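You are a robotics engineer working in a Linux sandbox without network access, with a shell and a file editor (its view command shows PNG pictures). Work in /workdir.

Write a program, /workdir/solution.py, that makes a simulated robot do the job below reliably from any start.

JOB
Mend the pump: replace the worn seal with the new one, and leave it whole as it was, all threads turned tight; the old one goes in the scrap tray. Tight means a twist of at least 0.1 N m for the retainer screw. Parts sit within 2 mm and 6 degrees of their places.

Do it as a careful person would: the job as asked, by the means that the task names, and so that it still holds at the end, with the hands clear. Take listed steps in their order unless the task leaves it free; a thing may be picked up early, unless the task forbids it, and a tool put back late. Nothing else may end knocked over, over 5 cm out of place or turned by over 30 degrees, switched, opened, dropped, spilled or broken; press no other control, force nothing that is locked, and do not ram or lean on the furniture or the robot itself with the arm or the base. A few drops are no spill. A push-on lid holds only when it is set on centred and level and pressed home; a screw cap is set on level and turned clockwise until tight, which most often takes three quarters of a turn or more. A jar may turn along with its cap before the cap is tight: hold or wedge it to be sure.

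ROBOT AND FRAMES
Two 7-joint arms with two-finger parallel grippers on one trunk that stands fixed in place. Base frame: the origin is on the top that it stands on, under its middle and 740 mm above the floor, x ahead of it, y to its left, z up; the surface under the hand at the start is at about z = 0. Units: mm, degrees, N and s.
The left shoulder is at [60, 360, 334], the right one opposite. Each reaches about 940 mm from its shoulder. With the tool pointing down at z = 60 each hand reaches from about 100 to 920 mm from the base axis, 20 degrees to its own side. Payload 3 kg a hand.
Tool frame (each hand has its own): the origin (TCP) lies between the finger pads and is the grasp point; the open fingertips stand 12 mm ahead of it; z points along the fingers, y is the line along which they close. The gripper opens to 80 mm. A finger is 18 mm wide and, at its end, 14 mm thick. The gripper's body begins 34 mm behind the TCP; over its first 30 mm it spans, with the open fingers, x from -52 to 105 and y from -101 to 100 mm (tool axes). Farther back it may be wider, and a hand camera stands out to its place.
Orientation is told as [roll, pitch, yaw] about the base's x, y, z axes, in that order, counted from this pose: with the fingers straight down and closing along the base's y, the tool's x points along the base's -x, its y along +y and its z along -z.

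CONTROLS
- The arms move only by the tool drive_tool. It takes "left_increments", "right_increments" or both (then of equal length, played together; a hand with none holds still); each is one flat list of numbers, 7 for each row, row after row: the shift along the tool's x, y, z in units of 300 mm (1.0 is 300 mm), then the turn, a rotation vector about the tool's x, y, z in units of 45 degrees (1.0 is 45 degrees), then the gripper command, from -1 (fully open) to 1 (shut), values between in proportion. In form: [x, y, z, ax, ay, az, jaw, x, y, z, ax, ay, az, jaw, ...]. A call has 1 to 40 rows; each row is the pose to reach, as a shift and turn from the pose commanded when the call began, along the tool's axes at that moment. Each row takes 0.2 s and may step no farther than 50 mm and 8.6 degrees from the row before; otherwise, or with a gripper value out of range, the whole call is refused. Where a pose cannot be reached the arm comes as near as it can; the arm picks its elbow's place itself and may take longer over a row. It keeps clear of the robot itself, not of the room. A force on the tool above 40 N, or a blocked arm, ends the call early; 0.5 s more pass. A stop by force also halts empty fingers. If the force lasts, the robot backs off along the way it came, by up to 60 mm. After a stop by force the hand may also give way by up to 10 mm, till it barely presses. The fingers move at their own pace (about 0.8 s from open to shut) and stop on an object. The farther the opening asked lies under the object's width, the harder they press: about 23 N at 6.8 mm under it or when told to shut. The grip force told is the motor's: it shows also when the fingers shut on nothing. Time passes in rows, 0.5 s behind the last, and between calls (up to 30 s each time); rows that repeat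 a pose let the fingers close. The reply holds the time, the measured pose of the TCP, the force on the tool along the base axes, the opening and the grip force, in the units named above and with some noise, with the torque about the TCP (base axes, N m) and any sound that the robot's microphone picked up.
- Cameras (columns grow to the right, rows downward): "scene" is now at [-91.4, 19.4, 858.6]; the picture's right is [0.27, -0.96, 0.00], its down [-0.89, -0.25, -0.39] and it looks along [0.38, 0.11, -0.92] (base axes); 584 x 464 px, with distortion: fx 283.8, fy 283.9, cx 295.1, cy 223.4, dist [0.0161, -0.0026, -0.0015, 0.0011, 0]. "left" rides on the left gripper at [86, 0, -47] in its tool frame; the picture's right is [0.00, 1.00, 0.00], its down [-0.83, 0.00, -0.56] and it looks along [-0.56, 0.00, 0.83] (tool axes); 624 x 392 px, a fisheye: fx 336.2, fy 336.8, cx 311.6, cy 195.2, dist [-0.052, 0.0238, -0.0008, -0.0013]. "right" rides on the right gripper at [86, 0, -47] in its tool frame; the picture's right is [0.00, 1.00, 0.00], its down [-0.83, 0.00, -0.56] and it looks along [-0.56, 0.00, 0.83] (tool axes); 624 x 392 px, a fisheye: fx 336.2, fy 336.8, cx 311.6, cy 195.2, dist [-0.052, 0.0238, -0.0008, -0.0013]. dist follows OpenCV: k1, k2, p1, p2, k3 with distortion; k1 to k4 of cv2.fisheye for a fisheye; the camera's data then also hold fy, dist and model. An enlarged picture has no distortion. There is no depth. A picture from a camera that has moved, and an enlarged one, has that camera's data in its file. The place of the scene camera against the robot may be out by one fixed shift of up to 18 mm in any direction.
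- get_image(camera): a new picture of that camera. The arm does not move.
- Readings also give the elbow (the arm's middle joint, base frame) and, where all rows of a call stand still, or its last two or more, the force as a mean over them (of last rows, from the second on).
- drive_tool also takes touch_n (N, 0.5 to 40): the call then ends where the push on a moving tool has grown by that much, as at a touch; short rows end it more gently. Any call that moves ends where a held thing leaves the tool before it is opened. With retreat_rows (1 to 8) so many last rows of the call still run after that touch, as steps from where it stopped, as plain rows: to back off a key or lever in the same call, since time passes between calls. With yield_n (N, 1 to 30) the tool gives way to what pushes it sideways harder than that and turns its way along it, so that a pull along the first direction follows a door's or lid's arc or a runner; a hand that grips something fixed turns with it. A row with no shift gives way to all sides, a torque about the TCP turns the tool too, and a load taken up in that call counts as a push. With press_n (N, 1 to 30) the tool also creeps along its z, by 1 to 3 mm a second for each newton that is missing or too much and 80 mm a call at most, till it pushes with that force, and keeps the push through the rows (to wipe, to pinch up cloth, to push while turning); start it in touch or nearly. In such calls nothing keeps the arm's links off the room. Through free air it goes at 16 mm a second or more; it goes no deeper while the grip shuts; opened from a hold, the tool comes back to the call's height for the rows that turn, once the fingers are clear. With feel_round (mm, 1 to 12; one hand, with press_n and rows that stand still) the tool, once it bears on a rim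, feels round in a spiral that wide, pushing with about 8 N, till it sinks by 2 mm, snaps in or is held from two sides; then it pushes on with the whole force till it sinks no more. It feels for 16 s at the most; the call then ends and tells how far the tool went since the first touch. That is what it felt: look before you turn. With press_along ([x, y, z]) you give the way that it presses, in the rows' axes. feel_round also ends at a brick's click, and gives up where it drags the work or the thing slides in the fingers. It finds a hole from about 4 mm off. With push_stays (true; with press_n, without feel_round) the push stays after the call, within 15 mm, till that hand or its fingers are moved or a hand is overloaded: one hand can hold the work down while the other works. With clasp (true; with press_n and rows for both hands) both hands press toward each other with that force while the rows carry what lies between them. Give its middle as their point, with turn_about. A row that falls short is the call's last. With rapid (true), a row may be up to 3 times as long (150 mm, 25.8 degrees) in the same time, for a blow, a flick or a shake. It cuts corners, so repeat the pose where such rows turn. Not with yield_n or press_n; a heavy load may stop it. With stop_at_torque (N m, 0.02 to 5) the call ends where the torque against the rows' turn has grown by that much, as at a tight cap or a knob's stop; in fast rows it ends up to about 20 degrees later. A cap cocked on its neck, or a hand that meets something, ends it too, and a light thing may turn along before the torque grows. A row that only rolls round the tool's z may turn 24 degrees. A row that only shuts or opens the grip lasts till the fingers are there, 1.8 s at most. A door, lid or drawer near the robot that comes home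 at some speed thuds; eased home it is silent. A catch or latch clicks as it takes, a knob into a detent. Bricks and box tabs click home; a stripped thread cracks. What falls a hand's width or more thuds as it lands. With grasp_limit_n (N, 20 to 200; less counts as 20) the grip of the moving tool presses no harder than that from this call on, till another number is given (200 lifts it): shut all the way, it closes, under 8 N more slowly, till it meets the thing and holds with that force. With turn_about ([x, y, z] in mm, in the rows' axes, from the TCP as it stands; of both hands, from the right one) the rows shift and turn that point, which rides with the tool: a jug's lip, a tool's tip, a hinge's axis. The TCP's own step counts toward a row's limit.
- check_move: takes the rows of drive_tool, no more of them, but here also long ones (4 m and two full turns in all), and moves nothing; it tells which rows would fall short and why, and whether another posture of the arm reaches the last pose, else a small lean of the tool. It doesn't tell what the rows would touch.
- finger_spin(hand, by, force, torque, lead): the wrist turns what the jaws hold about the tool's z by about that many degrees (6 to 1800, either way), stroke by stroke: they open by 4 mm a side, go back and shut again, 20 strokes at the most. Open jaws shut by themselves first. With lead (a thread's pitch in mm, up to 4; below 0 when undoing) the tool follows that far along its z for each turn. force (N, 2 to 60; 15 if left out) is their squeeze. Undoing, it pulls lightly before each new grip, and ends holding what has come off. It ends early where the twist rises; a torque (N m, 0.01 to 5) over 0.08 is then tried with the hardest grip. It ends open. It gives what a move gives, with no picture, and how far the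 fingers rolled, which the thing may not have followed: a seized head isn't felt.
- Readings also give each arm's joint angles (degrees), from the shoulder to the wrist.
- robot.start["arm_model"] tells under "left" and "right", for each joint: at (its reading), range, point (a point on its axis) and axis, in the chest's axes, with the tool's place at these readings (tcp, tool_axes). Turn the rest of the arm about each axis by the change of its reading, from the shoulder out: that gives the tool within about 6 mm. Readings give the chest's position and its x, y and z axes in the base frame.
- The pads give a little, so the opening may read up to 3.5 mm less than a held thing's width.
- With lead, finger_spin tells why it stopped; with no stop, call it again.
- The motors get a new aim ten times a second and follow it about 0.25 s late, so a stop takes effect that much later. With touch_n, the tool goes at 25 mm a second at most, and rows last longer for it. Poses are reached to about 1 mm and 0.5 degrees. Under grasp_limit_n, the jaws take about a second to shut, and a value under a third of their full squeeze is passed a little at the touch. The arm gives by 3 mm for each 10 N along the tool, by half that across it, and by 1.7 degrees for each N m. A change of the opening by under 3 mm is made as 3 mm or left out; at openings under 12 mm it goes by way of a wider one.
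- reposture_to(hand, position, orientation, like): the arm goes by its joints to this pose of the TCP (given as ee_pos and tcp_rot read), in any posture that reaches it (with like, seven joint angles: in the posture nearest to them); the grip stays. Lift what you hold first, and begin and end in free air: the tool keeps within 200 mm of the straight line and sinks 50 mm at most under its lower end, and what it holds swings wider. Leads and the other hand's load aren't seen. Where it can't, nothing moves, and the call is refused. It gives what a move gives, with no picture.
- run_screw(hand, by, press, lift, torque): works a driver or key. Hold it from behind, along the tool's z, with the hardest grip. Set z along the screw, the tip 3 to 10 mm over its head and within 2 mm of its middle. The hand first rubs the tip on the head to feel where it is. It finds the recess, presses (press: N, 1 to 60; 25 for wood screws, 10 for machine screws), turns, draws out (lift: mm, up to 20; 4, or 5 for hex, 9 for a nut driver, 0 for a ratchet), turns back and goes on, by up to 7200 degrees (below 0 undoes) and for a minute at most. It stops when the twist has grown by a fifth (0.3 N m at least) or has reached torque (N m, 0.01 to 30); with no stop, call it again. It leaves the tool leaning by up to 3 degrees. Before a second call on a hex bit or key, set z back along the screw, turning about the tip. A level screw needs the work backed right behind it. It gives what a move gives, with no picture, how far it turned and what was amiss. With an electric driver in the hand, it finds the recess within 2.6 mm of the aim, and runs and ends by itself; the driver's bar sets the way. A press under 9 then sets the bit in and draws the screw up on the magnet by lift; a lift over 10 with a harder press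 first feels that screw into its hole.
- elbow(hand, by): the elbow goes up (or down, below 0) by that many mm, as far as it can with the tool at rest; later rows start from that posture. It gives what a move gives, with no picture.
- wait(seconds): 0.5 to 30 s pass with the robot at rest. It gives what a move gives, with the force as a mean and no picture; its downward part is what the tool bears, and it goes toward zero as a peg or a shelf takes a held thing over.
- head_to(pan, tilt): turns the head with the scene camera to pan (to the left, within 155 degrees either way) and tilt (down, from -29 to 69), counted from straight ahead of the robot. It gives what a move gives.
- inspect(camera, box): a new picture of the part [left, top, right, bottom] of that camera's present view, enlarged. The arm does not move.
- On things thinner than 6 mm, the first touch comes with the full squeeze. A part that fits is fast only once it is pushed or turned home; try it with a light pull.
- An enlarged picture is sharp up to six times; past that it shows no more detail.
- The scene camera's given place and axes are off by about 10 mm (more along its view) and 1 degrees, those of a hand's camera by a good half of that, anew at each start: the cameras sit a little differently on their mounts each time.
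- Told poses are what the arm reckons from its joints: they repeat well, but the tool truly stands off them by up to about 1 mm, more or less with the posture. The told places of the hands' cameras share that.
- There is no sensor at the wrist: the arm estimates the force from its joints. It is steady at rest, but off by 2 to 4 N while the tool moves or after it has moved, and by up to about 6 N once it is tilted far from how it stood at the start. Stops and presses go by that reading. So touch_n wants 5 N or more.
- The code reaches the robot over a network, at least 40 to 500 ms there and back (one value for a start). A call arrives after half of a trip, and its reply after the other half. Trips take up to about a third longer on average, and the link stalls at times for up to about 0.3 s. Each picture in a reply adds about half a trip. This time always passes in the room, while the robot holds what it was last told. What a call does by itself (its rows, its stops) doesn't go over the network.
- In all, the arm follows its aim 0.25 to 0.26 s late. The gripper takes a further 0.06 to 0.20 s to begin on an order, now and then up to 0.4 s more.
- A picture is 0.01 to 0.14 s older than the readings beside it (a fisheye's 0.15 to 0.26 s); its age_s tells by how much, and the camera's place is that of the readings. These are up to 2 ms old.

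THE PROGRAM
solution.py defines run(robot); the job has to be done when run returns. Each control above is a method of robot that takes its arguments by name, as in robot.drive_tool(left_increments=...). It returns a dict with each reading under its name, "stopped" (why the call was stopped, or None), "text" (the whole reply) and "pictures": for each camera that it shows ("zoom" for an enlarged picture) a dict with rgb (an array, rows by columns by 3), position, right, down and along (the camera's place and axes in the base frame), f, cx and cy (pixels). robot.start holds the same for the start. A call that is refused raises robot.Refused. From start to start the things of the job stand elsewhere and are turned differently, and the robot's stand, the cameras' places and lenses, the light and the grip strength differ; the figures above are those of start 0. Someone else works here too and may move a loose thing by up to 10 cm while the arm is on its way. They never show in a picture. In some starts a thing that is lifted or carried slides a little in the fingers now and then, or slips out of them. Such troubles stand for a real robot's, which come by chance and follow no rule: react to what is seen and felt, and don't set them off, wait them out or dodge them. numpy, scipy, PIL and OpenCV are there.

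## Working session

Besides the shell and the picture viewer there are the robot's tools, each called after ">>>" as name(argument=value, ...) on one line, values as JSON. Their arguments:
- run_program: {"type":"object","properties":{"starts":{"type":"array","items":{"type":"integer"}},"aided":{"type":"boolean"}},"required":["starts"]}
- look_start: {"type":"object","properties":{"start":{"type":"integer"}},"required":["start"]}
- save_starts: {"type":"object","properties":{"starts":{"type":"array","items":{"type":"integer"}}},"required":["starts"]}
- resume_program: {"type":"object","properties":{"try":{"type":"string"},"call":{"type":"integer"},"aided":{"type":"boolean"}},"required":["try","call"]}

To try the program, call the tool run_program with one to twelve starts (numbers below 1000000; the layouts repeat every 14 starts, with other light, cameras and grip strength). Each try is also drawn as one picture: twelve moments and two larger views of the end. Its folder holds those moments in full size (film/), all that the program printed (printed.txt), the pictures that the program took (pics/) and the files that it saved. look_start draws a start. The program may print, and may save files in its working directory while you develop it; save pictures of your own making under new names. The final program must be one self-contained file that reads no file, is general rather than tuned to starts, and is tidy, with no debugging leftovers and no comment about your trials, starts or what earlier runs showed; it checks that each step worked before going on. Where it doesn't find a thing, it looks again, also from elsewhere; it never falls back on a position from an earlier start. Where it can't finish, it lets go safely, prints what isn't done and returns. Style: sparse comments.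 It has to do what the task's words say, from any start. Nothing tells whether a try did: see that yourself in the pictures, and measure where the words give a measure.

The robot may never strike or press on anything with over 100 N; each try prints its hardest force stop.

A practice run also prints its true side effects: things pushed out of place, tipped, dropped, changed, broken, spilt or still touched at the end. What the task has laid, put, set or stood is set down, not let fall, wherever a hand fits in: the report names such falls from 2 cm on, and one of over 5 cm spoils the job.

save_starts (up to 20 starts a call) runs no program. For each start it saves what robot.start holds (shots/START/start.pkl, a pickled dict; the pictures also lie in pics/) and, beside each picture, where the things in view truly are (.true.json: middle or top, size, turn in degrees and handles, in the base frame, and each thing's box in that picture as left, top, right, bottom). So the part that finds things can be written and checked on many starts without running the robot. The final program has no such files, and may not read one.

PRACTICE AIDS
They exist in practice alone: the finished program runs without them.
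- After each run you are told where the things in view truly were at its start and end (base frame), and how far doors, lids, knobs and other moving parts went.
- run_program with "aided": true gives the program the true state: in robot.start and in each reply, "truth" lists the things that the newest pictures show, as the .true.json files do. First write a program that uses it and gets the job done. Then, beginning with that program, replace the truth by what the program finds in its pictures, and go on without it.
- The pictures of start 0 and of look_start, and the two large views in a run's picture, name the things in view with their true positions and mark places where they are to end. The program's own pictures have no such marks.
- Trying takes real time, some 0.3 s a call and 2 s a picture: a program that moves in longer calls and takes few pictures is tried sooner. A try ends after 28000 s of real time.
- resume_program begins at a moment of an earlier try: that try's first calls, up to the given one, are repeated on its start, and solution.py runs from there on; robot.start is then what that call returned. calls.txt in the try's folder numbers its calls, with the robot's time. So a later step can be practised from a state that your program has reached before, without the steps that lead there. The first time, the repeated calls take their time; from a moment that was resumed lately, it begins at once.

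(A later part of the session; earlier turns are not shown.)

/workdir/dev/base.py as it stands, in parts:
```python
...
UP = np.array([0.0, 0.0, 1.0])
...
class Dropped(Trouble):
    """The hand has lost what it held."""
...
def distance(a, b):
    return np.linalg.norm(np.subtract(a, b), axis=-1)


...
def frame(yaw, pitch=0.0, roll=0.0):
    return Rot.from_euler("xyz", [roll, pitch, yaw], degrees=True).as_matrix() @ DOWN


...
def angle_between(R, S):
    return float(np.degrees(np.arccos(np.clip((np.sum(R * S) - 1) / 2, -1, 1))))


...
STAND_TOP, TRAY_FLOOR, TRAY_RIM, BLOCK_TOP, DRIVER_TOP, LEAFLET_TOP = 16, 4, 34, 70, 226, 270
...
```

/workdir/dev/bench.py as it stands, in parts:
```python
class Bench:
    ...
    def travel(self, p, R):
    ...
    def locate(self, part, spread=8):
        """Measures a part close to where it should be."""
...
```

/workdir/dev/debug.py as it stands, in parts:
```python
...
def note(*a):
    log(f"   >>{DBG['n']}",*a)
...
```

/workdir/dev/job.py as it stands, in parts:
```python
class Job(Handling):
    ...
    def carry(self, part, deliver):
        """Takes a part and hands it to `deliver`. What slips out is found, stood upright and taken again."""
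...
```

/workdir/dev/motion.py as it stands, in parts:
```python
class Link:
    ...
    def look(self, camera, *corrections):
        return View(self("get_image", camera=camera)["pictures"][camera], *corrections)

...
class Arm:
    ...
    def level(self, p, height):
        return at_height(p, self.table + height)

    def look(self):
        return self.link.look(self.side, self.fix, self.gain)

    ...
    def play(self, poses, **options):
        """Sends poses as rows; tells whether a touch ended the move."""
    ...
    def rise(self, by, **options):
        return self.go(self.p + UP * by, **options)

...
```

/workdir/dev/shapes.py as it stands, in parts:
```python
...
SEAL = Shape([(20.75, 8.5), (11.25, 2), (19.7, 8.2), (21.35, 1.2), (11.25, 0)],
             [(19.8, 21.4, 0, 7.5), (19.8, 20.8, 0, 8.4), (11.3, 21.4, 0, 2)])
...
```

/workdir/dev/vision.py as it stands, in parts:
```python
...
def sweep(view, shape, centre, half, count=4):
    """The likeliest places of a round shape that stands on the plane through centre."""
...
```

```bash
cd /workdir; cat dev/tdrop.py; cat build.sh; head -3 runs/060_start42004/calls.txt; tail -2 runs/060_start42004/calls.txt; grep -n ">>" runs/055_start8412/log.txt | cut -c1-130 | sed -n 1,60p
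```

```text
# practice harness: lets the worn seal go above the tray
_ft=Job.find_tray; _st=dict(done=False)
def find_tray_(self):
    out=_ft(self)
    if not _st["done"]:
        _st["done"]=True
        r=np.random.default_rng(int(abs(self.link.robot.start["pictures"]["scene"]["position"][0]*1000)))
        self.left.go(self.left.p+[r.uniform(0,15),r.uniform(-6,12),r.uniform(0,150)])
        self.left.grip(80); note("!!! INJECT tray"); raise Dropped("injected")
    return out
Job.find_tray=find_tray_
_steps=Job.steps
Job.steps=lambda self:_steps(self)[:6]
#!/bin/bash
# build.sh [final|extra files]
cd /workdir
if [ "$1" = final ]; then cat dev/base.py dev/vision.py dev/shapes.py dev/motion.py dev/parts.py dev/driver.py dev/bench.py dev/job.py | grep -v '#D$' > solution.py
else cat dev/base.py dev/vision.py dev/shapes.py dev/motion.py dev/parts.py dev/driver.py dev/bench.py dev/job.py dev/debug.py "$@" > solution.py; fi
python3 -m py_compile solution.py; wc -l solution.py
1 0.3 s inspect
2 2.7 s drive_tool
3 4.7 s drive_tool
250 424.4 s drive_tool
251 424.5 s get_image
17:   >>13 cal right [1.635, -2.356, 2.472, 0.325, 0.337, 0.208, 139.557, -89.609, 159.488] 0.06
33:   >>28 cal left [-1.078, -2.256, 1.589, -0.312, 0.131, -0.029, 139.684, -89.857, 158.353] 0.1
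39:   >>32 wall 663.2 [178.89  25.     0.18   0.16] 826
96:   >>44 held cylinder 0 0 False
104:   >>48 down cylinder 0.0 [  0.  -0. 120.]
144:   >>65 cross [198.7 334.  227.1] -12.1
162:   >>75 tip [  4.5   2.4 191.3] [  3.7   2.6 191.3] 0.81 20.8 [  3.2   2.1 191.8]
168:   >>77 head [ -0.6   0.6 151.1] 149.8
181:   >>83 screw -2.9 (0.0, 0.07, 0) (3.1, 0.1, 0) (3.1, 0.11, 0) 155.9 [-0.6  0.6]
193:   >>88 head [ -1.2  -0.  157.1] 154.7
208:   >>98 sight [  0.2  -0.1 131.7]
221:   >>105 stays 0.12 0.85
240:   >>115 stays 0.14 0.51
261:   >>125 stays 0.15 0.84
280:   >>135 stays 0.89 0.31
283:   >>136 held retainer 0 0 False
292:   >>140 down retainer 0.7 [  0.   0. 120.]
312:   >>150 held worn seal 0 0 False
334:   >>162 down worn seal 9.9 [-16.  12.  -2.]
349:   >>173 sight [ -0.5  -0.1 130. ]
370:   >>186 held new seal -10 0 False
382:   >>191 slid new seal [-0.4  0.2 -0.4] 0.2 0.62
389:   >>194 install new seal -0.3 [ 0.1 -0.3]
396:   >>197 confirm new seal [ -0.   -0.5 130. ]
413:   >>205 held retainer 0 0 False
419:   >>207 slid retainer [-0.1 -0.  -0.2] 0.3 0.66
428:   >>211 install retainer 3.3 -1.7 [0.1 0.4]
435:   >>214 confirm retainer [ -0.1   0.  131.7]
438:   >>215 screw in True
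446:   >>220 tip [  6.4   1.3 191.3] [  5.    1.2 191.3] 0.85 20.6 [  3.5   0.8 192.3]
460:   >>229 switch 24.9 True
477:   >>237 tip [ -1.    1.6 191.3] [ -3.    1.4 191.3] 0.84 10.2 [ -4.5   0.1 191.8]
484:   >>239 head [ -0.7   1.1 157.1] 157.1
498:   >>246 screw -2.0 (-4.5, 0.03, 0) (-8.5, 0.07, 0) (-9.3, 0.39, 1) (-9.3, 0.29, 1) 149.4 [-0.1  1.1]
510:   >>251 head [ -0.6   0.8 151.1] 151.3
517:   >>255 tip [  1.    1.6 191.3] [ -1.7   1.4 191.3] 0.74 10.4 [ -3.2   0.5 191.9]
534:   >>264 switch 25.0 True
548:   >>272 tip [  5.9   1.5 191.3] [  3.8   1.2 191.3] 0.75 20.6 [  2.4   0.8 191.8]
570:   >>284 driver down [  0.1  -0.3 -64.3] [ 1.6  2.4 -2.7]
587:   >>298 sight [ -0.   -0.3 131.7]
618:   >>306 held cylinder 0 0 False
623:   >>308 slid cylinder [-0.3  0.  -0. ] 0.2 0.59
650:   >>312 install cylinder 8.6 -0.0 [0.5 0.3]
674:   >>315 confirm cylinder [  0.4   0.3 110. ]
```

```bash
cd /workdir; cat > dev/ndrop.py <<'E'


# practice harness: lets the new seal go near its stand, several times
def ntest(self):
    arm,part=self.left,self.new
    r=np.random.default_rng(int(abs(self.link.robot.start["pictures"]["scene"]["position"][0]*1000)))
    self.travel(self.pump + [130, -40, 230], frame(185))
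    for part.p in sweep(arm.look(), SEAL, arm.level(arm.p, STAND_TOP), 260, 3):
        if self.locate(part): break
    st=dict(n=0,first=None); _lift=self.lift
    def lift(part):
        if st["first"] is None: st["first"]=arm.p,arm.R
        if st["n"]>=3: return _lift(part)
        p,R=st["first"]; h=[r.uniform(8,25),r.uniform(25,80),r.uniform(80,170)][st["n"]]; st["n"]+=1
        if distance(arm.p[:2],p[:2])>8 or angle_between(arm.R,R)>20:
            _lift(part); self.travel(p+UP*h,R)
        else: arm.rise(h,step=6,rest=0)
        arm.opening=part.opening; note("!!! INJECT",round(h))
        with suppress(Dropped): arm.play([(arm.p+UP*4*j,arm.R) for j in (1,2,3)])
        raise Dropped("injected")
    self.lift=lift
    self.carry(part,self.set_aside)
Job.steps=lambda self:[("survey",self.survey),("test",lambda:ntest(self))]
E
./build.sh dev/ndrop.py
```

```text
1772 solution.py
```

>>> run_program(starts=[8400,8402,8412,8411,26,8405], aided=true)

```text
start 8400: the program ran to its end; ended at 363 s after 200 calls; force stops 0; side effects: none; picture: runs/061_start8400/film.png
truly, at the start (base frame, mm): new seal middle [250.0, -260.0, 20.0], turned -90.0 degrees; finned cylinder middle [190.0, -40.0, 134.0], turned -90.0 degrees; scrap tray top [250.0, 600.0, 4.0], turned -180.0 degrees; cup seal leaflet middle [483.0, 404.0, 133.0], turned -93.0 degrees; electric cross screwdriver middle [211.0, 390.0, 159.0], turned -90.0 degrees
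truly, at the end (base frame, mm): new seal middle [448.0, -39.0, 4.0], turned 78.0 degrees; finned cylinder middle [190.0, -40.0, 134.0], turned -90.0 degrees; returned twin pump middle [181.0, 20.0, 120.0], turned -90.0 degrees; cross screwdriver middle [159.0, -224.0, 15.0], turned -97.0 degrees; cup seal leaflet middle [483.0, 404.0, 133.0], turned -93.0 degrees
The pump is mended.

start 8402: the program ran to its end; ended at 396 s after 238 calls; force stops 0; side effects: none; picture: runs/061_start8402/film.png
truly, at the start (base frame, mm): new seal middle [250.0, -310.0, 20.0], turned -90.0 degrees; finned cylinder middle [190.0, -90.0, 134.0], turned -90.0 degrees; cup seal leaflet middle [473.0, 410.0, 133.0], turned -89.0 degrees
truly, at the end (base frame, mm): new seal middle [192.0, -180.0, 4.0], turned -22.0 degrees; finned cylinder middle [190.0, -90.0, 134.0], turned -90.0 degrees; scrap tray top [250.0, 550.0, 4.0], turned 180.0 degrees; electric cross screwdriver middle [211.0, 340.0, 159.0], turned -90.0 degrees; cup seal leaflet middle [473.0, 410.0, 133.0], turned -89.0 degrees; way bar (green end pushed in: it drives in; red: o middle [216.0, 340.0, 108.0], slid to -5.0 (shut -5.0, open 5.0)
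truly, parts that move: way bar (green end pushed in: it drives in; red: o slides from -5 (shut) to 5 (open) mm: -5 at the start, -5 to -5 on the way, -5 at the end; electric cross screwdriver shaft turns from 0 (shut) to 360 (open) degrees: -0 at the start, -0 to -0 on the way, -0 at the end
Stopped: the new seal is out of reach. Not done: test.

start 8412: the program ran to its end; ended at 179 s after 103 calls; force stops 0; side effects: none; picture: runs/061_start8412/film.png
truly, at the start (base frame, mm): new seal middle [200.0, -310.0, 20.0], turned -90.0 degrees; finned cylinder middle [140.0, -90.0, 134.0], turned -90.0 degrees; cup seal leaflet middle [404.0, 323.0, 133.0], turned -104.0 degrees; electric cross screwdriver middle [199.0, 333.0, 159.0], turned -101.0 degrees; tool block middle [201.0, 332.0, 35.0], turned -104.0 degrees
truly, at the end (base frame, mm): new seal middle [200.0, -310.0, 20.0], turned -90.0 degrees; finned cylinder middle [140.0, -90.0, 134.0], turned -90.0 degrees; scrap tray top [200.0, 550.0, 4.0], turned -180.0 degrees; cup seal leaflet middle [404.0, 323.0, 133.0], turned -104.0 degrees; electric cross screwdriver middle [199.0, 333.0, 159.0], turned -101.0 degrees
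truly, parts that move: way bar (green end pushed in: it drives in; red: o slides from -5 (shut) to 5 (open) mm: -5 at the start, -5 to -5 on the way, -5 at the end; electric cross screwdriver shaft turns from 0 (shut) to 360 (open) degrees: -0 at the start, -0 to -0 on the way, -0 at the end
Stopped: the left arm falls short. Not done: test.

start 8411: the program ran to its end; ended at 522 s after 273 calls; force stops 0; side effects: none; picture: runs/061_start8411/film.png
truly, at the start (base frame, mm): new seal middle [250.0, -310.0, 20.0], turned -90.0 degrees; finned cylinder middle [190.0, -90.0, 134.0], turned -90.0 degrees; scrap tray top [250.0, 550.0, 4.0], turned -180.0 degrees; cup seal leaflet middle [522.0, 214.0, 133.0], turned -77.0 degrees; electric cross screwdriver middle [211.0, 340.0, 159.0], turned -90.0 degrees; tool block middle [210.0, 340.0, 35.0], turned -90.0 degrees; returned twin pump middle [181.0, -30.0, 120.0], turned -90.0 degrees
truly, at the end (base frame, mm): new seal middle [315.0, -339.0, 4.0], turned 29.0 degrees; finned cylinder middle [190.0, -90.0, 134.0], turned -90.0 degrees; scrap tray top [250.0, 550.0, 4.0], turned -180.0 degrees; cup seal leaflet middle [522.0, 214.0, 133.0], turned -77.0 degrees; electric cross screwdriver middle [211.0, 340.0, 159.0], turned -90.0 degrees; way bar (green end pushed in: it drives in; red: o middle [216.0, 340.0, 108.0], slid to -5.0 (shut -5.0, open 5.0)
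truly, parts that move: way bar (green end pushed in: it drives in; red: o slides from -5 (shut) to 5 (open) mm: -5 at the start, -5 to -5 on the way, -5 at the end; electric cross screwdriver shaft turns from 0 (shut) to 360 (open) degrees: -0 at the start, -0 to -0 on the way, -0 at the end
Stopped: index 57 is out of bounds for axis 0 with size 57. Not done: test.

start 26: the program ran to its end; ended at 482 s after 269 calls; force stops 0; side effects: none; picture: runs/061_start26/film.png
truly, at the start (base frame, mm): new seal middle [200.0, -310.0, 20.0], turned -90.0 degrees; finned cylinder middle [140.0, -90.0, 134.0], turned -90.0 degrees; cup seal leaflet middle [404.0, 323.0, 133.0], turned -104.0 degrees
truly, at the end (base frame, mm): new seal middle [173.0, -322.0, 14.0], turned -142.0 degrees; finned cylinder middle [140.0, -90.0, 134.0], turned -90.0 degrees; scrap tray top [200.0, 550.0, 4.0], turned -180.0 degrees; cup seal leaflet middle [404.0, 323.0, 133.0], turned -104.0 degrees; electric cross screwdriver middle [199.0, 333.0, 159.0], turned -101.0 degrees
truly, parts that move: way bar (green end pushed in: it drives in; red: o slides from -5 (shut) to 5 (open) mm: -5 at the start, -5 to -5 on the way, -5 at the end; electric cross screwdriver shaft turns from 0 (shut) to 360 (open) degrees: -0 at the start, -0 to -0 on the way, -0 at the end
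Stopped: the new seal is not to be found. Not done: test.

start 8405: the program ran to its end; ended at 398 s after 202 calls; force stops 0; side effects: none; picture: runs/061_start8405/film.png
truly, at the start (base frame, mm): new seal middle [250.0, -260.0, 20.0], turned -90.0 degrees; finned cylinder middle [190.0, -40.0, 134.0], turned -90.0 degrees; scrap tray top [250.0, 600.0, 4.0], turned -180.0 degrees; cup seal leaflet middle [574.0, 384.0, 133.0], turned -91.0 degrees; electric cross screwdriver middle [211.0, 390.0, 159.0], turned -90.0 degrees; tool block middle [210.0, 390.0, 35.0], turned -90.0 degrees
truly, at the end (base frame, mm): new seal middle [443.0, -39.0, 4.0], turned 46.0 degrees; finned cylinder middle [190.0, -40.0, 134.0], turned -90.0 degrees; returned twin pump middle [181.0, 20.0, 120.0], turned -90.0 degrees; cross screwdriver middle [74.0, -158.0, 15.0], turned -90.0 degrees; cup seal leaflet middle [574.0, 384.0, 133.0], turned -91.0 degrees
truly, parts that move: way bar (green end pushed in: it drives in; red: o slides from -5 (shut) to 5 (open) mm: -5 at the start, -5 to -5 on the way, -5 at the end; electric cross screwdriver shaft turns from 0 (shut) to 360 (open) degrees: -0 at the start, -0 to -0 on the way, -0 at the end
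The pump is mended.
```

```bash
cd /workdir; for s in 8412 8411; do echo == $s; grep -h ">>" runs/061_start$s/log.txt | grep -v "cal \|wall" | cut -c1-150; grep -A22 Traceback runs/061_start$s/log.txt | tail -14 | cut -c1-160; done
```

```text
== 8412
   >>38 chosen [ 203. -310.   29.] [  0. -15. 165.] 62 2
   >>44 !!! INJECT 11
   >>45 !!! dropped new seal [ 202.8 -310.1   52.6]
   >>46 !!! search new seal
   >>51 chosen [209. -91. 240.] [  0.  25. 178.] 62 0
   >>58 chosen [258.  -9. 240.] [ 0. 25. -2.] 62 0
   >>60 place [193. -50.  21.] [3.8]
   >>61 chosen [241.  99. 300.] [ 0. 25. -2.] 62 1
   >>64 chosen [172. 185. 240.] [ 0. 25. -2.] 62 0
   >>66 place [145. 104.  21.] [3.8, 4.4]
   >>71 chosen [ 219. -153.  240.] [  0.  25. 125.] 62 0
   >>81 chosen [ 247. -115.  240.] [ 0. 25. -5.] 62 1
   >>83 place [ 189. -130.   21.] [3.8, 4.4, 4.8]
   >>84 chosen [ 321. -323.  240.] [ 0. 25. -8.] 62 4
   >>87 chosen [ 237. -315.  240.] [ 0. 25. -8.] 62 0
   >>89 place [ 198. -315.   21.] [3.8, 4.4, 4.8, 11.6]
   >>90 !!! found new seal [ 199.3 -309.4   21.8] 8 0.79 ([200.0, -310.0, 20.0], 0)
   >>96 chosen [ 202. -305.   29.] [   4.  -32. -133.] 62 4
   >>97 !!! grasp failed new seal [  2.7   5.7 259.3]
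    ~~~~~~~~~~^^^^^^^^^^^^^^^^^^^^^
  File "solution.py", line 1490, in carry
    self.take(part)
    ~~~~~~~~~^^^^^^
  File "solution.py", line 1514, in take
    self.grasp(part)
    ~~~~~~~~~~^^^^^^
  File "solution.py", line 1353, in grasp
    arm.rise(45, step=10)
    ~~~~~~~~^^^^^^^^^^^^^
  File "solution.py", line 587, in rise
    return self.go(self.p + UP * by, **options)
           ~~~~~~~^^^^^^^^^^^^^^^^^^^^^^^^^^^^^
  File "solution.py", line 584, in go
== 8411
   >>34 chosen [ 250. -309.   30.] [   0.    0. -175.] 62 0
   >>40 !!! INJECT 10
   >>41 !!! dropped new seal [ 250.1 -309.6   51.7]
   >>42 !!! search new seal
   >>48 chosen [205.  67. 300.] [   0.   25. -122.] 62 1
   >>53 chosen [211. 198. 240.] [ 0. 25.  8.] 62 0
   >>55 place [193. 114.  21.] [5.0]
   >>58 chosen [263. -94. 240.] [   0.   25. -176.] 62 0
   >>63 chosen [204.  31. 300.] [  0.  25. 134.] 62 0
   >>65 place [243. -50.  21.] [5.0, 4.1]
   >>69 chosen [205. 175. 240.] [-0. 25.  0.] 62 0
   >>72 chosen [188. 187. 240.] [-0. 25.  0.] 62 0
   >>74 place [127. 180.  21.] [5.0, 4.1]
   >>75 chosen [272. 102. 240.] [ 0. 25.  5.] 62 2
   >>78 chosen [195. 180. 240.] [ 0. 25.  5.] 62 0
   >>80 place [181.  97.  21.] [5.0, 4.1, 3.0]
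   >>84 chosen [ 282. -262.  240.] [  0.  25. 126.] 62 4
   >>90 chosen [ 283. -311.  240.] [ 0. 25. -4.] 62 0
   >>92 place [ 247. -312.   21.] [5.0, 4.1, 3.0, 11.2]
   >>93 !!! found new seal [ 249.  -309.6   16.5] 0 0.77 ([249.0, -310.0, 20.0], 0)
   >>98 chosen [ 250. -308.   25.] [   0.  -15. -120.] 62 4
   >>109 !!! INJECT 55
   >>110 !!! dropped new seal [ 251.7 -309.4   95.9]
   >>111 !!! search new seal
   >>117 chosen [202.  67. 300.] [   0.   25. -122.] 62 1
   >>122 chosen [209. 197. 240.] [ 0. 25.  8.] 62 0
   >>124 place [191. 113.  21.] [5.2]
   >>127 chosen [261. -95. 240.] [   0.   25. -176.] 62 0
   >>132 chosen [203.  30. 300.] [  0.  25. 134.] 62 0
   >>134 place [241. -51.  21.] [5.2, 3.2]
   >>138 chosen [200. 174. 240.] [ 0. 25. -1.] 62 0
   >>141 chosen [185. 188. 240.] [ 0. 25. -1.] 62 0
   >>143 place [123. 181.  21.] [5.2, 3.2]
   >>147 chosen [ 294. -298.  240.] [  0.  25. 128.] 62 4
   >>153 chosen [ 312. -303.  240.] [ 0. 25. -2.] 62 0
   >>155 place [ 273. -307.   21.] [5.2, 3.2, 9.0]
   >>156 !!! found new seal [ 275.8 -305.5   12.8] 27 0.64 ([276.0, -306.0, 14.0], 31)
   >>160 chosen [ 279. -305.   21.] [  8. -25. 176.] 62 0
   >>168 !!! INJECT 89
   >>169 !!! dropped new seal [ 250.1 -309.3  129.9]
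   >>170 !!! search new seal
   >>178 chosen [ 333. -369.  240.] [  0.  25. 130.] 62 2
   >>184 chosen [ 358. -329.  240.] [ 0. 25.  0.] 62 0
   >>186 place [ 317. -336.   21.] [6.7]
   >>189 chosen [205.  66. 300.] [   0.   25. -122.] 62 1
   >>194 chosen [211. 197. 240.] [ 0. 25.  8.] 62 0
   >>196 place [193. 112.  21.] [6.7, 5.4]
   >>197 chosen [205. 173. 240.] [-0. 25.  0.] 62 0
   >>200 chosen [188. 185. 240.] [-0. 25.  0.] 62 0
   >>202 place [127. 178.  21.] [6.7, 5.4]
   >>211 chosen [ 353. -327.  240.] [-0. 25. -3.] 62 2
   >>222 chosen [ 286. -239.  240.] [-0. 25. -3.] 62 2
   >>224 place [ 248. -243.   21.] [6.7, 5.4]
   >>228 chosen [ 164. -120.  240.] [  0.  25. 176.] 62 0
   >>234 chosen [215. -39. 300.] [-0. 25. -4.] 62 0
   >>236 place [189. -80. 127.] [6.7, 5.4]
   >>244 chosen [ 280. -252.  240.] [  0.  25. 126.] 62 6
   >>251 chosen [ 280. -300.  240.] [ 0. 25. -4.] 62 0
   >>253 place [ 244. -302.   21.] [6.7, 5.4]
   >>262 chosen [ 526. -358.  240.] [  0.  25. 148.] 62 16
   >>265 chosen [ 493. -368.  240.] [  0.  25. 148.] 62 8
    ~~~~~~~~~~^^^^^^^^^^^^^^^^^^^^^
  File "solution.py", line 1504, in carry
    self.search(part)
    ~~~~~~~~~~~^^^^^^
  File "solution.py", line 1296, in search
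    found += self.examine(part, near, half)
             ~~~~~~~~~~~~^^^^^^^^^^^^^^^^^^
  File "solution.py", line 1259, in examine
    return [(fit, views) for fit in find_poses(views, shape, near, half)
                                    ~~~~~~~~~~^^^^^^^^^^^^^^^^^^^^^^^^^^
  File "solution.py", line 325, in find_poses
    np.add.at(stamp, tuple(np.rint(offsets * k + size).astype(int).T[::-1]), wanted / max(len(points), 12))
    ~~~~~~~~~^^^^^^^^^^^^^^^^^^^^^^^^^^^^^^^^^^^^^^^^^^^^^^^^^^^^^^^^^^^^^^^^^^^^^^^^^^^^^^^^^^^^^^^^^^^^^^
IndexError: index 57 is out of bounds for axis 0 with size 57
```

```bash
cd /workdir; for s in 8402 26; do echo == $s; grep -h ">>" runs/061_start$s/log.txt | grep -v "cal \|wall\|chosen.* 25\. " | cut -c1-150; done; python3 lg.py 061_start8412 88-99 | cut -c1-260; sed -n 95,232p dev/vision.py
```

```text
== 8402
   >>34 chosen [ 252. -309.   29.] [   0.    0. -175.] 62 0
   >>40 !!! INJECT 12
   >>41 !!! dropped new seal [ 249.8 -310.2   53.3]
   >>42 !!! search new seal
   >>55 place [195. 104.  20.] [4.3]
   >>65 place [245. -44.  20.] [4.3, 5.4]
   >>75 place [237.  60.  20.] [4.3, 5.4, 3.7]
   >>86 place [ 250. -316.   20.] [4.3, 5.4, 3.7, 11.0]
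   >>87 !!! found new seal [ 250.5 -311.2   13.4] 15 0.76 ([250.0, -310.0, 20.0], 0)
   >>90 chosen [ 252. -311.   24.] [-15.   3. -81.] 62 0
   >>98 !!! dropped new seal [ 319.5 -131.8  230.2]
   >>99 !!! search new seal
   >>117 place [ 208. -175.   20.] [10.2]
   >>118 !!! found new seal [ 191.1 -181.2    4.3] 180 0.89 ([192.0, -180.0, 4.0], 180)
   >>123 chosen [ 191. -181.   13.] [ 0. -0. 85.] 62 0
   >>128 !!! grasp failed new seal [ 0.3 -0.1 25.3]
   >>144 chosen [ 194. -182.   16.] [  0.  35. -45.] 62 8
   >>149 !!! grasp failed new seal [ 0.6 -0.2 30.3]
   >>166 chosen [ 192. -181.   13.] [   0.    5. -130.] 52 1
   >>171 !!! grasp failed new seal [-0.2  0.1 33.3]
   >>203 chosen [ 194. -182.   15.] [  0. -20. 140.] 52 9
   >>208 !!! grasp failed new seal [-0.1 -0.1 28.8]
== 26
   >>46 chosen [ 205. -309.   28.] [  0. -20. 180.] 62 5
   >>52 !!! INJECT 13
   >>53 !!! dropped new seal [ 204.7 -310.    53. ]
   >>54 !!! search new seal
   >>67 place [148. 107.  20.] [3.8]
   >>77 place [186.  59.  20.] [3.8, 5.4]
   >>83 place [110. 153.  20.] [3.8, 5.4]
   >>89 place [ 200. -316.   20.] [3.8, 5.4, 11.5]
   >>90 !!! found new seal [ 199.1 -310.9   22. ] 9 0.78 ([200.0, -310.0, 20.0], 0)
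   >>100 chosen [ 202. -306.   28.] [-2. 43. 53.] 62 5
   >>106 !!! grasp failed new seal [ 0.3 -0.5 -0.3]
   >>124 chosen [ 202. -310.   30.] [   0.  -15. -155.] 62 5
   >>132 !!! INJECT 52
   >>133 !!! dropped new seal [ 205.4 -309.7   93.1]
   >>134 !!! search new seal
   >>148 place [ 205. -297.   20.] [6.1]
   >>154 place [149. 109.  20.] [6.1, 4.2]
   >>160 place [141. -81. 126.] [6.1, 4.2]
   >>184 !!! found new seal [ 173.3 -322.2   24.9] 29 0.49 ([173.0, -322.0, 14.0], 29)
   >>188 chosen [ 179. -322.   32.] [ -14.  -38. -154.] 62 0
   >>190 !!! search new seal
   >>202 place [109. 156.  20.] []
   >>208 place [141. -81. 126.] []
   >>234 place [ 192. -245.   20.] []
   >>260 place [660. 676.  20.] []
88 l 152.6 [236,-314.7,240.7] [-0.1,24.8,-8.9] F [0.3,-0.6,0.6] g 80.0 0.0
89 ins
 >>89 place [198. -315. 21.] [3.8,4.4,4.8,11.6]
90 get
 >>90 !!! found new seal [199.3 -309.4 21.8] 8 0.79 ([200,-310,20],0)
91 l 159.7 [269.1,-129.8,229.7] [-0.2,24.9,-0.3] F [-0.9,1,0.3] g 60.8 0.0
92 l 164.1 [270,-129.9,229.8] [2.6,-17.6,-109.8] F [-0.4,2.6,0.8] g 60.8 0.0
93 check_move left hand would fall short: row 5,6,7,8 (row 5: the arm would meet the other arm; short by 44.0 mm and 3.0 degrees; another posture of the arm reaches the last pose)
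94 check_move left hand would fall short: row 5,6,7 (row 5: the arm would meet the other arm; short by 40.0 mm and 3.0 degrees; another posture of the arm reaches the last pose)
95 check_move left hand would fall short: row 6 (row 6: the arm would meet the other arm; short by 19.0 mm and 2.0 degrees; another posture of the arm reaches the last pose)
96 check_move every row is in reach
 >>96 chosen [202. -305. 29.] [4. -32. -133.] 62 4
97 l 168.1 [204.7,-299.8,288.4] [4.3,-31.9,-131.7] F [0.9,3.8,1.6] g 60.8 0.0 [OOR: row 8 (row 8: the arm would meet the other arm; short by 11.0 mm and 1.0 degrees)]
 >>97 !!! grasp failed new seal [2.7 5.7 259.3]
98 l 169.0 [204.9,-299.5,288.3] [4.3,-31.9,-131.6] F [0.8,3.8,1.5] g 60.8 0.1 [OOR: row 1 (row 1: the arm would meet the other arm; short by 9.0 mm and 0.0 degrees)]
 Job.steps=lambda self:[("survey",self.survey),("test",lambda:ntest(self))]
<run_path>.Trouble: the left arm falls short
99 l 170.0 [204.9,-299.4,288.3] [4.3,-31.9,-131.6] F [0.8,3.8,1.5] g 60.8 0.1 [OOR: row 1 (row 1: the arm would meet the other arm; short by 12.0 mm and 0.0 degrees)]
        self.lines = [circle(r, z) for r, z in rims] + list(lines)
        self.rims, self.rings, self.sides = rims, np.reshape(rings, (-1, 4)), sides
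        self.points = np.vstack(self.lines)
        self.height, self.radius = self.points[:, 2].max(), distance(self.points[:, :2], 0).max()

    def visible(self, eye):
        """The points of its edges that show from there, and their directions."""
        lines = self.lines + [stroke(side * r + UP * foot, side * r + UP * top) for r, foot, top in self.sides
                              for side in (heading(bearing(eye) + 90), heading(bearing(eye) - 90))]
        points, tangents = np.vstack(lines), np.vstack([np.gradient(line, axis=0) for line in lines])
        ray = (eye - points) / distance(eye, points)[:, None]
        on_ray = points + np.geomspace(0.8, 70, 40)[:, None, None] * ray
        r, z = np.hypot(on_ray[..., :1], on_ray[..., 1:2]), on_ray[..., 2:]
        inner, outer, foot, top = self.rings.T
        shown = ~np.any((r >= inner) & (r < outer - 0.2) & (z > foot) & (z < top - 0.2), axis=(0, 2))
        return points[shown], tangents[shown]

    def edges(self, view, p, R):
        """The points that a view shows, with the doubled directions of their edges in it."""
        points, tangents = self.visible(R.T @ (view.eye - p))
        way = view.project(p + (points + 0.1 * tangents) @ R.T) - view.project(p + points @ R.T)
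        doubled, shown = 2 * np.arctan2(way[:, 0], -way[:, 1]), view.sees(p + points @ R.T)
        return points[shown], np.c_[np.cos(doubled), np.sin(doubled)][shown]


def stroke(a, b, spacing=2.0):
    return np.linspace(vec(*a), vec(*b), 2 + int(distance(a, b) / spacing))


def circle(radius, z, centre=(0, 0), arc=(0, 360)):
    a = np.radians(np.arange(*arc, 360 / int(14 + 1.6 * radius)))
    return np.c_[centre[0] + radius * np.cos(a), centre[1] + radius * np.sin(a), np.full(len(a), z)]


def edge_field(rgb):
    """Thin edges, each as its strength times its doubled direction."""
    image = np.sqrt(rgb + 0.01)
    gx, gy = cv2.Sobel(image, cv2.CV_32F, 1, 0), cv2.Sobel(image, cv2.CV_32F, 0, 1)
    power = (gx**2 + gy**2).mean(-1) + 1e-12
    floor = 1.5 * np.median(np.sqrt(power)) + 0.008
    thin = cv2.Canny((gx * 4000).astype(np.int16), (gy * 4000).astype(np.int16),
                     2500 * floor, 4500 * floor, L2gradient=True) > 0
    field = np.dstack([(gx**2 - gy**2).mean(-1), 2 * (gx * gy).mean(-1)])
    return (field * (thin / (power + floor**2))[..., None]).astype(np.float32)


def peaks(values, grid, least):
    highest = (values == cv2.dilate(values, np.ones((15, 15)))) & (values > least)
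    return grid[highest][np.argsort(-values[highest])]


def sweep(view, shape, centre, half, count=4):
    """The likeliest places of a round shape that stands on the plane through centre."""
    total = 0
    for radius, z in shape.rims[:2]:
        step = np.clip(shape.rims[0][0] / 12, 0.6, 1.5)
        rgb, grid = view.plan(centre + UP * z, half, step)
        field = edge_field(cv2.GaussianBlur(rgb, (0, 0), 0.7))
        s = np.arange(-int(radius / step) - 4, int(radius / step) + 5)
        around = s[None] + 1j * s[:, None]
        ring = np.exp(2j * np.angle(around) - (abs(around) - radius / step) ** 2 / 2.5) * step / (2 * np.pi * radius)
        total = total + cv2.filter2D(field[..., 0], -1, ring.real) + cv2.filter2D(field[..., 1], -1, ring.imag)
    return peaks(total, grid, 0.3)[:count] - UP * z


def changes(before, now, centre, radius, ignored):
    """The places on the plane through centre where two pictures from one stance differ most."""
    old, new = np.sqrt(before.blurred(1)), np.sqrt(now.blurred(1))
    new, near = new * np.median(old / (new + 1e-3), axis=(0, 1)), np.ones((5, 5))
    change = np.clip(np.maximum(new - cv2.dilate(old, near), cv2.erode(old, near) - new).max(-1), 0, 0.2)
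    for p, size in ignored:
        cv2.circle(change, np.clip(now.project(p), -999, 1999).astype(int).tolist(), int(size * now.scale(p)), 0, -1)
    _, grid = now.plan(centre, 400, 2)
    change = sample(change, now.project(grid), cv2.BORDER_CONSTANT)[..., 0]
    spots = cv2.GaussianBlur(change, (0, 0), radius / 5) - cv2.GaussianBlur(change, (0, 0), radius)
    return list(peaks(spots, grid, 0.012)[:3])


class Fit:
    """The pose, within `spread` (mm and degrees, axes of R) of a guess, that lays a shape on the views' edges."""

    def __init__(self, views, shape, p, spread, R=np.eye(3), pivot=0.0):
        seen = [(view, *shape.edges(view, p, R)) for view in (views if isinstance(views, list) else [views])]
        self.p, self.R, self.score, self.count = p, R, 0.0, sum(len(points) for _, points, _ in seen)
        if min(len(points) for _, points, _ in seen) < 12:
            return

        def poses(x):
            turns = R @ Rot.from_rotvec(x[:, 3:], degrees=True).as_matrix()
            return p + x[:, :3] @ R.T + pivot * (R[:, 2] - turns[:, :, 2]), turns

        rng, spread = np.random.default_rng(0), np.r_[spread, np.zeros(6 - len(spread))]
        x = rng.uniform(-1, 1, (2500, 6)) * spread
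        x[:400] *= 0.25
        for blur in np.geomspace(np.clip(spread[:3].max() / 12, 0.4, 1.5), 0.15 * len(seen), 11):
            (places, turns), scores = poses(x), 0
            for view, points, wanted in seen:
                uv = view.project(places[:, None] + points @ turns.transpose(0, 2, 1))
                met = sample(view.edges(blur * view.scale(p)), uv, cv2.BORDER_CONSTANT)
                scores = scores + np.einsum("knc,nc->k", met, wanted) / len(points) / len(seen)
            best = x[np.argsort(-scores)[:30]]
            a, b, c = best[rng.integers(30, size=(3, 300))]
            jitter = rng.normal(size=(300, 6)) * blur * [0.5, 0.5, 0.5, 1.5, 1.5, 1.5]
            x = np.clip(np.vstack([best, a + rng.uniform(0, 0.9, (300, 1)) * (b - c) + jitter]), -spread, spread)
        (self.p,), (self.R,) = poses(best[:1])
        self.score = float(scores.max())

    @property
    def clarity(self):
        """How far the score stands over what chance gives for so many points."""
        return (self.score - 0.15) * np.sqrt(self.count)


def find_poses(views, shape, near, half):
    """The best fits of a round shape, lying in any way, with its middle in a box about `near`."""
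    grid = near + np.stack(np.meshgrid(*[np.arange(-h, h + 1, 2.0) for h in half]), -1)
    shrink = [1 / view.scale(near) for view in views]
    fields = [cv2.resize(view.edges((0.7 + shape.radius / 40) / k), None, fx=k, fy=k, interpolation=cv2.INTER_AREA)
              for view, k in zip(views, shrink)]
    places = [(view.project(grid) + 0.5) * k - 0.5 for view, k in zip(views, shrink)]
    guesses, middle, size = [], shape.height / 2, int(np.hypot(shape.radius, shape.height / 2) * 1.2) + 2
    for n in range(240):
        R, total = leaning(137.5 * n, np.degrees(np.arccos(1 - n / 119.5)), 0) @ DOWN, 0
        for view, k, field, uv in zip(views, shrink, fields, places):
            points, wanted = shape.edges(view, near - R[:, 2] * middle, R)
            offsets = view.project(near + (points - UP * middle) @ R.T) - view.project(near)
            stamp = np.zeros((2 * size + 1, 2 * size + 1, 2), np.float32)
            np.add.at(stamp, tuple(np.rint(offsets * k + size).astype(int).T[::-1]), wanted / max(len(points), 12))
            met = sum(cv2.filter2D(field[..., c], -1, stamp[..., c], borderType=cv2.BORDER_CONSTANT) for c in (0, 1))
            total = total + sample(met, uv, cv2.BORDER_CONSTANT)
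        guesses.append((total.max(), grid.reshape(-1, 3)[total.argmax()] - R[:, 2] * middle, R))
    fits = []
    while guesses and len(fits) < 8:
        _, p, R = max(guesses, key=lambda guess: guess[0])
        guesses = [guess for guess in guesses if guess[2][:, 2] @ R[:, 2] < 0.93]
        rough = Fit(views, shape, p, [6, 6, 6, 14, 14], R, middle)
        fits.append(Fit(views, shape, rough.p, [3, 3, 3, 6, 6], rough.R, middle))
    return sorted(fits, key=lambda fit: (0.35 - fit.score) * fit.count)
```

```bash
cd /workdir; grep -l "tray" runs/*/printed.txt | while read f; do echo $f $(wc -l < $(dirname $f)/calls.txt) $(grep -c INJECT $(dirname $f)/solution.py) $(cat $f | tr '\n' ' ' | cut -c1-160); done; grep -n "TRAY" dev/shapes.py; grep -n "^SEAL\|^LIP" -A3 dev/shapes.py; cat dev/parts.py
```

```text
runs/003_start11/printed.txt 9 0 [{'name': 'new seal', 'centre': [250.0, -310.0, 20.0], 'size': [43.0, 43.0, 8.0], 'yaw': -90.0, 'tilt': 0, 'foot_top_z': [16.0, 24.0]}, {'name': 'finned cylinde
runs/004_start3/printed.txt 47 0 1 drive_tool right t 3.2 [399.7, -150.2, 349.8] [0.0, -0.2, 90.1] F [1.6, -0.3, 0.2] T [0.19, 0.18, 0.04] gap 79.9 0.0 q [30, -27, 2, 143, 1, 64, -59] None ["ri
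runs/006_start5/printed.txt 37 0 1 drive_tool right t 3.2 [450.0, -500.6, 399.7] [0.0, -0.1, 0.0] F [0.4, 2.8, -0.1] T [-0.37, 0.13, 0.04] gap 79.9 0.0 q [-1, -27, -16, 135, -8, 71, -13] None [
runs/012_start0/printed.txt 229 0 1 inspect scene T: new seal ([250.0, -260.0, 20.0], -90.0, 0); finned cylinde ([190.0, -40.0, 134.0], -90.0, 0); cup seal leafl ([483.0, 404.0, 133.0], -9
runs/012_start1/printed.txt 181 0 1 inspect scene T: new seal ([250.0, -260.0, 20.0], -90.0, 0); finned cylinde ([190.0, -40.0, 134.0], -90.0, 0); scrap tray ([250.0, 600.0, 4.0], -180.0,
runs/012_start11/printed.txt 233 0 1 inspect scene T: new seal ([250.0, -310.0, 20.0], -90.0, 0); finned cylinde ([190.0, -90.0, 134.0], -90.0, 0); scrap tray ([250.0, 550.0, 4.0], -180.0,
runs/012_start12/printed.txt 179 0 1 inspect scene T: new seal ([200.0, -310.0, 20.0], -90.0, 0); finned cylinde ([140.0, -90.0, 134.0], -90.0, 0); scrap tray ([200.0, 550.0, 4.0], -180.0,
runs/012_start2/printed.txt 179 0 1 inspect scene T: new seal ([250.0, -310.0, 20.0], -90.0, 0); finned cylinde ([190.0, -90.0, 134.0], -90.0, 0); scrap tray ([250.0, 550.0, 4.0], -180.0,
runs/012_start7/printed.txt 180 0 1 inspect scene T: new seal ([250.0, -260.0, 20.0], -90.0, 0); finned cylinde ([190.0, -40.0, 134.0], -90.0, 0); scrap tray ([250.0, 600.0, 4.0], -180.0,
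runs/014_start0/printed.txt 94 0 1 drive l 149.2 [190.1, -39.8, 157.6] [0.1, -0.1, 119.9] F [0.9, 0.2, 0.2] Tz 0.11 g 47.7 0.1 q [69, -3, 3, 152, 0, 31, -168] T: new seal ([250.0, -260
runs/040_start152/printed.txt 389 0 The worn seal fell into the tray and was not set down. The pump is mended.
runs/047_start7003/printed.txt 572 0 The worn seal fell into the tray and was not set down. The pump is mended.
runs/047_start7007/printed.txt 301 0 The worn seal fell into the tray and was not set down. The pump is mended.
runs/052_start7007/printed.txt 130 0 clock: 245.5 left_ee_pos: [251.3, 600.9, 80.9] left_tcp_rot: [-2.3, 1.8, 0.0] left_contact_force: [1.5, 1.3, -0.7] left_ft_torque: [-0.17, 0.14, -0.03] left_fin
24:TRAY = Shape(lines=[stroke(CORNERS[k - 1], CORNERS[k], 3.5) for k in range(4)])
16:SEAL = Shape([(20.75, 8.5), (11.25, 2), (19.7, 8.2), (21.35, 1.2), (11.25, 0)],
17-             [(19.8, 21.4, 0, 7.5), (19.8, 20.8, 0, 8.4), (11.3, 21.4, 0, 2)])
18:LIP = Shape(lines=[circle(r, z, arc=(-65, 66)) for r, z in ((20.75, 8.5), (19.7, 8.2), (21.35, 1.2))])
19-RETAINER = Shape([(19.35, 5.9), (12.6, 15), (19.1, 0.5), (12.1, 0), (11.3, 0.8)],
20-                 [(12.2, 19.3, 0.6, 5.9), (0, 12.7, 3.5, 15)], [(12.6, 6, 15)])
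21-SCREW = Shape([(5.4, 24.7), (4.4, 26), (5.4, 21.8), (2, 0)], [(0, 2.5, 0, 23), (0, 5.4, 21.8, 25)],


class Part:
    """A loose part: the place and axes of its foot, and its grips (width, height) from the top and from the foot."""

    def __init__(self, name, shape, grips, seat, clear, shut_to=0, limit=25, sure=7):
        self.name, self.shape, self.grips, self.seat, self.clear = name, shape, grips, seat, clear
        self.shut_to, self.limit, self.sure = shut_to, limit, sure
        self.size = np.hypot(2 * shape.radius, shape.height)
        self.rest, self.fell = None, False
        self.stands_at(None)

    width = property(lambda self: self.grips[self.flipped][0])
    opening = property(lambda self: min(self.width + 19, 80))
    contact = property(lambda self: self.p + self.R[:, 2] * self.grips[self.flipped][1])
    middle = property(lambda self: self.p + self.R[:, 2] * self.shape.height / 2)
    points = property(lambda self: self.p + self.shape.points @ self.R.T)
    post = property(lambda self: (self.middle, self.shape.rims[0][0] + 1, self.points[:, 2].max()))
    face = property(lambda self: self.R @ FLIP if self.flipped else self.R)

    def stands_at(self, p, R=np.eye(3)):
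        self.p, self.R, self.strayed, self.flipped, self.views = p, R, False, False, []

    def seen_by(self, arm):
        return arm.zoom(self.middle, self.size / 2 + 12)

    def spun(self, views, fit):
        """A fit's axes, with the cylinder's turn about its own axis read from its ears and reed."""
        spins = range(-90, 90, 10) if self.shape is CYLINDER else ()
        fits = [Fit(views, TRIM, fit.p, [1, 1, 1, 0, 0, 6], fit.R @ turned(spin)) for spin in spins]
        return max((spun for spun in fits if spun.clarity > 0), key=lambda spun: spun.clarity, default=fit).R

    def looks_right(self, view, fit):
        body = stroke(UP * 2, UP * 24) if self.shape is SCREW else circle(16, 3)
        colours = view.colours(fit.p + body @ fit.R.T)
        shade = np.median(colours.max(-1)) / np.median(view.rgb.max(-1))
        if self.shape in (CYLINDER, SCREW):
            return self.shape is CYLINDER or shade < 0.7
        if tinted(colours, *ORANGE).mean() > 0.5:
            return self.name == "new seal"
        return shade < 1.25 if self.name == "worn seal" else self.name == "retainer" and shade > 0.75

    def attach(self, arm):
        self.offset, self.turn = (self.p - arm.p) @ arm.R, arm.R.T @ self.R

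    def track(self, arm):
        self.p, self.R = arm.p + arm.R @ self.offset, arm.R @ self.turn

    def tool_pose(self, p, R):
        tool = R @ self.turn.T
        return p - tool @ self.offset, tool

    def resting_pose(self, spot, R):
        """Where the tool, turned to R, is when the part in it comes down on a spot."""
        middle = R @ (self.offset + self.turn[:, 2] * self.shape.height / 2)
        return spot - at_height(middle, ((self.offset + self.shape.points @ self.turn.T) @ R[2]).min()), R


@cache
def hand_outline(opening):
    """Points of the fingers and of the gripper's body, in the tool frame."""
    fingers = [(x, side * (opening / 2 + y), z) for x in np.linspace(-9, 9, 5) for side in (1, -1)
               for y, z in ((0, 12), (7, 12), (14, 12), (0, -8), (18, -8), (0, -24), (28, -24))]
    body = [(side * x, y, z) for x, z in ((21, -34), (32, -100)) for side in (1, -1) for y in range(-100, 101, 20)]
    body += [(x, y, z) for x, z in ((-52, -34), (-52, -75), (95, -40), (105, -56)) for y in (-17, 0, 17)]
    return np.array(fingers), np.vstack([body] + [circle(55, z)[::8] for z in (-120, -180, -240)])
```

```bash
cd /workdir; cat runs/052_start7007/printed.txt | head -30 | cut -c1-250; cat runs/052_start7007/solution.py | tail -5; sed -n '120,152p' runs/047_start7007/calls.txt | tr '\n' ';'; grep -n CORNERS dev/shapes.py; grep -l "INJECT tray" runs/*/log.txt
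```

```text
clock: 245.5
left_ee_pos: [251.3, 600.9, 80.9]
left_tcp_rot: [-2.3, 1.8, 0.0]
left_contact_force: [1.5, 1.3, -0.7]
left_ft_torque: [-0.17, 0.14, -0.03]
left_finger_gap: 39.3
left_grasp_force: 0.1
left_joint angles: [-47.5, -1.7, -4.2, 170.2, -0.3, 14.3, -51.3]
left_elbow: [105.1, 418.2, 651.9]
right_ee_pos: [560.4, -270.1, 380.2]
right_tcp_rot: [0.0, 0.0, 35.0]
right_contact_force: [-0.5, -0.2, -2.5]
right_ft_torque: [0.07, 0.04, -0.18]
right_finger_gap: 42.0
right_grasp_force: 25.1
right_joint angles: [13.2, -8.7, -2.8, 121.3, -0.5, 67.4, -24.5]
right_elbow: [94.1, -355.9, 659.0]
left joints allow a turn about the tool's z of: [160.0, -170.0]
chest position: [0.2, 0.0, 334.2]
chest axes: [[1.0, 0.0001, -0.0001], [-0.0001, 1.0, -0.0001], [0.0001, 0.0001, 1.0]]
head pan, tilt: [17.6, 66.0]
heard: thud
stopped in row 4 (left hand): the held thing left the tool; the commanded pose is now th
{'name': 'worn seal', 'centre': [250.0, 598.0, 8.0], 'size': [43.0, 43.0, 8.0], 'yaw': 148.0, 'tilt': 0, 'foot_top_z': [4.0, 12.0]}
{'name': 'scrap tray', 'top': [250.0, 600.0, 4.0], 'size': [78.0, 108.0], 'yaw': -180.0}
{'name': 'scrap tray', 'centre': [250.0, 600.0, 15.0], 'size': [120.0, 90.0, 30.0], 'yaw': -90.0, 'tilt': 0, 'foot_top_z': [0.0, 30.0]}
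    s=robot.start
    print(s['text'][:900])
    o=robot.get_image(camera='left')
    for t in o['truth']:
        if any(w in t['name'] for w in ('worn','tray')): print({k:v for k,v in t.items() if k!='box'})
120 226.7 s drive_tool;121 229.0 s drive_tool;122 234.4 s drive_tool;123 237.8 s drive_tool;124 239.9 s reposture_to;125 241.1 s drive_tool;126 241.4 s get_image;127 243.7 s drive_tool;128 243.9 s get_image;129 245.5 s drive_tool;130 247.5 s drive_tool;131 250.2 s drive_tool;132 251.9 s drive_tool;133 254.8 s drive_tool;134 255.9 s drive_tool;135 256.2 s get_image;136 256.7 s check_move;137 258.2 s drive_tool;138 258.4 s inspect;139 258.8 s check_move;140 260.5 s drive_tool;141 260.8 s inspect;142 264.8 s get_image;143 266.5 s drive_tool;144 269.4 s drive_tool;145 270.7 s drive_tool;146 271.0 s get_image;147 273.3 s drive_tool;148 273.6 s get_image;149 276.1 s drive_tool;150 282.1 s drive_tool;151 284.9 s drive_tool;152 286.9 s reposture_to;23:CORNERS = [(42, 57, 0), (-42, 57, 0), (-42, -57, 0), (42, -57, 0)]
24:TRAY = Shape(lines=[stroke(CORNERS[k - 1], CORNERS[k], 3.5) for k in range(4)])
runs/038_start128/log.txt
runs/038_start130/log.txt
runs/038_start135/log.txt
runs/038_start138/log.txt
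```

```bash
cd /workdir; cat > solution.py <<'E'
def run(robot):
    robot.get_image(camera='left')
E
for s in 128 130 135 138; do echo == $s; grep -h ">>" runs/038_start$s/log.txt | grep -A12 "INJECT tray" | cut -c1-150; cat runs/038_start$s/printed.txt; done
```

```text
== 128
   >>142 !!! INJECT tray
   >>142 !!! dropped worn seal [251.8 547.  258.7]
   >>143 !!! search worn seal
   >>154 place [248. 542.  21.] [11.9]
   >>155 !!! found worn seal [248.1 544.    9.7] 3 0.8 ([250.0, 545.0, 8.0], 0)
   >>170 sight [ -0.5  -0.2 130.8]
   >>183 held new seal 0 0 False
   >>191 install new seal -0.2 [ 0.2 -0.2]
   >>194 confirm new seal [  0.4   0.2 130.8]
The pump is mended.
== 130
   >>129 !!! INJECT tray
   >>129 !!! dropped worn seal [255.  597.3 158. ]
   >>130 !!! search worn seal
   >>141 place [256. 596.  21.] [12.0]
   >>142 !!! found worn seal [257.9 596.2   5.7] 3 0.81 ([256.0, 596.0, 8.0], 0)
   >>154 down worn seal 0.9 [-2.  2. -0.]
   >>163 sight [ -0.1  -0.  130.9]
   >>178 held new seal 0 0 False
   >>186 install new seal 0.0 [ 0.1 -0.4]
   >>189 confirm new seal [ -0.   -0.1 130.9]
The pump is mended.
== 135
   >>140 !!! INJECT tray
   >>140 !!! dropped worn seal [250.4 604.3 186.2]
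   >>141 !!! search worn seal
   >>152 place [247. 605.  22.] [15.3]
   >>153 !!! found worn seal [248.4 604.4  11.8] 3 0.99 ([251.0, 604.0, 8.0], 0)
   >>165 down worn seal -0.3 [-2.  2. -0.]
   >>174 sight [  0.    0.2 131.4]
   >>187 held new seal 0 0 False
   >>195 install new seal -0.4 [-0.  -0.6]
   >>198 confirm new seal [ -0.1   0.4 131.4]
The pump is mended.
== 138
   >>210 !!! INJECT tray
   >>210 !!! dropped worn seal [207.5 556.6 152.7]
   >>211 !!! search worn seal
   >>222 place [203. 548.  20.] [10.8]
   >>223 !!! found worn seal [203.5 547.5   5.2] 5 0.74 ([204.0, 550.0, 8.0], 0)
   >>240 sight [ -0.1   0.1 130.1]
   >>253 held new seal -15 0 False
   >>261 install new seal 0.0 [ 0.6 -0.5]
   >>264 confirm new seal [  0.8  -0.8 130.1]
The pump is mended.
```

>>> resume_program(try="047_start7007", call=148, aided=true)

```text
start 7007: the program ran to its end; ended at 274 s after 1 calls; force stops 0; side effects: rs block power is still touched; picture: runs/062_start7007/film.png
truly, at the start (base frame, mm): new seal middle [250.0, -260.0, 20.0], turned -90.0 degrees; finned cylinder middle [190.0, -40.0, 134.0], turned -90.0 degrees; scrap tray top [250.0, 600.0, 4.0], turned -180.0 degrees; cup seal leaflet middle [454.0, 336.0, 133.0], turned -80.0 degrees; electric cross screwdriver middle [211.0, 390.0, 159.0], turned -90.0 degrees; way bar (green end pushed in: it drives in; red: o middle [216.0, 390.0, 108.0], slid to -5.0 (shut -5.0, open 5.0)
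truly, at the end (base frame, mm): new seal middle [250.0, -260.0, 20.0], turned -90.0 degrees; seal retainer middle [341.0, -60.0, 8.0], turned -90.0 degrees; finned cylinder middle [431.0, -170.0, 24.0], turned -90.0 degrees; retainer screw middle [340.0, -59.0, 13.0], turned 71.0 degrees; worn seal middle [250.0, 598.0, 8.0], turned 148.0 degrees; scrap tray top [250.0, 600.0, 4.0], turned -180.0 degrees; electric cross screwdriver middle [485.0, -403.0, 361.0], turned 125.0 degrees; way bar (green end pushed in: it drives in; red: o middle [477.0, -409.0, 312.0], slid to -5.0 (shut -5.0, open 5.0); scrap tray middle [250.0, 600.0, 15.0], turned -90.0 degrees; electric cross screwdriver shaft middle [477.0, -409.0, 258.0], turned to 5922.9 degrees (shut 0.0, open 360.0); tool block middle [210.0, 390.0, 35.0], turned -90.0 degrees; cup seal leaflet middle [454.0, 336.0, 133.0], turned -80.0 degrees
truly, parts that move: way bar (green end pushed in: it drives in; red: o slides from -5 (shut) to 5 (open) mm: -5 at the start, -5 to -5 on the way, -5 at the end; electric cross screwdriver shaft turns from 0 (shut) to 360 (open) degrees: -0 at the start, -0 to 5922.9 on the way, 5922.9 at the end
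```

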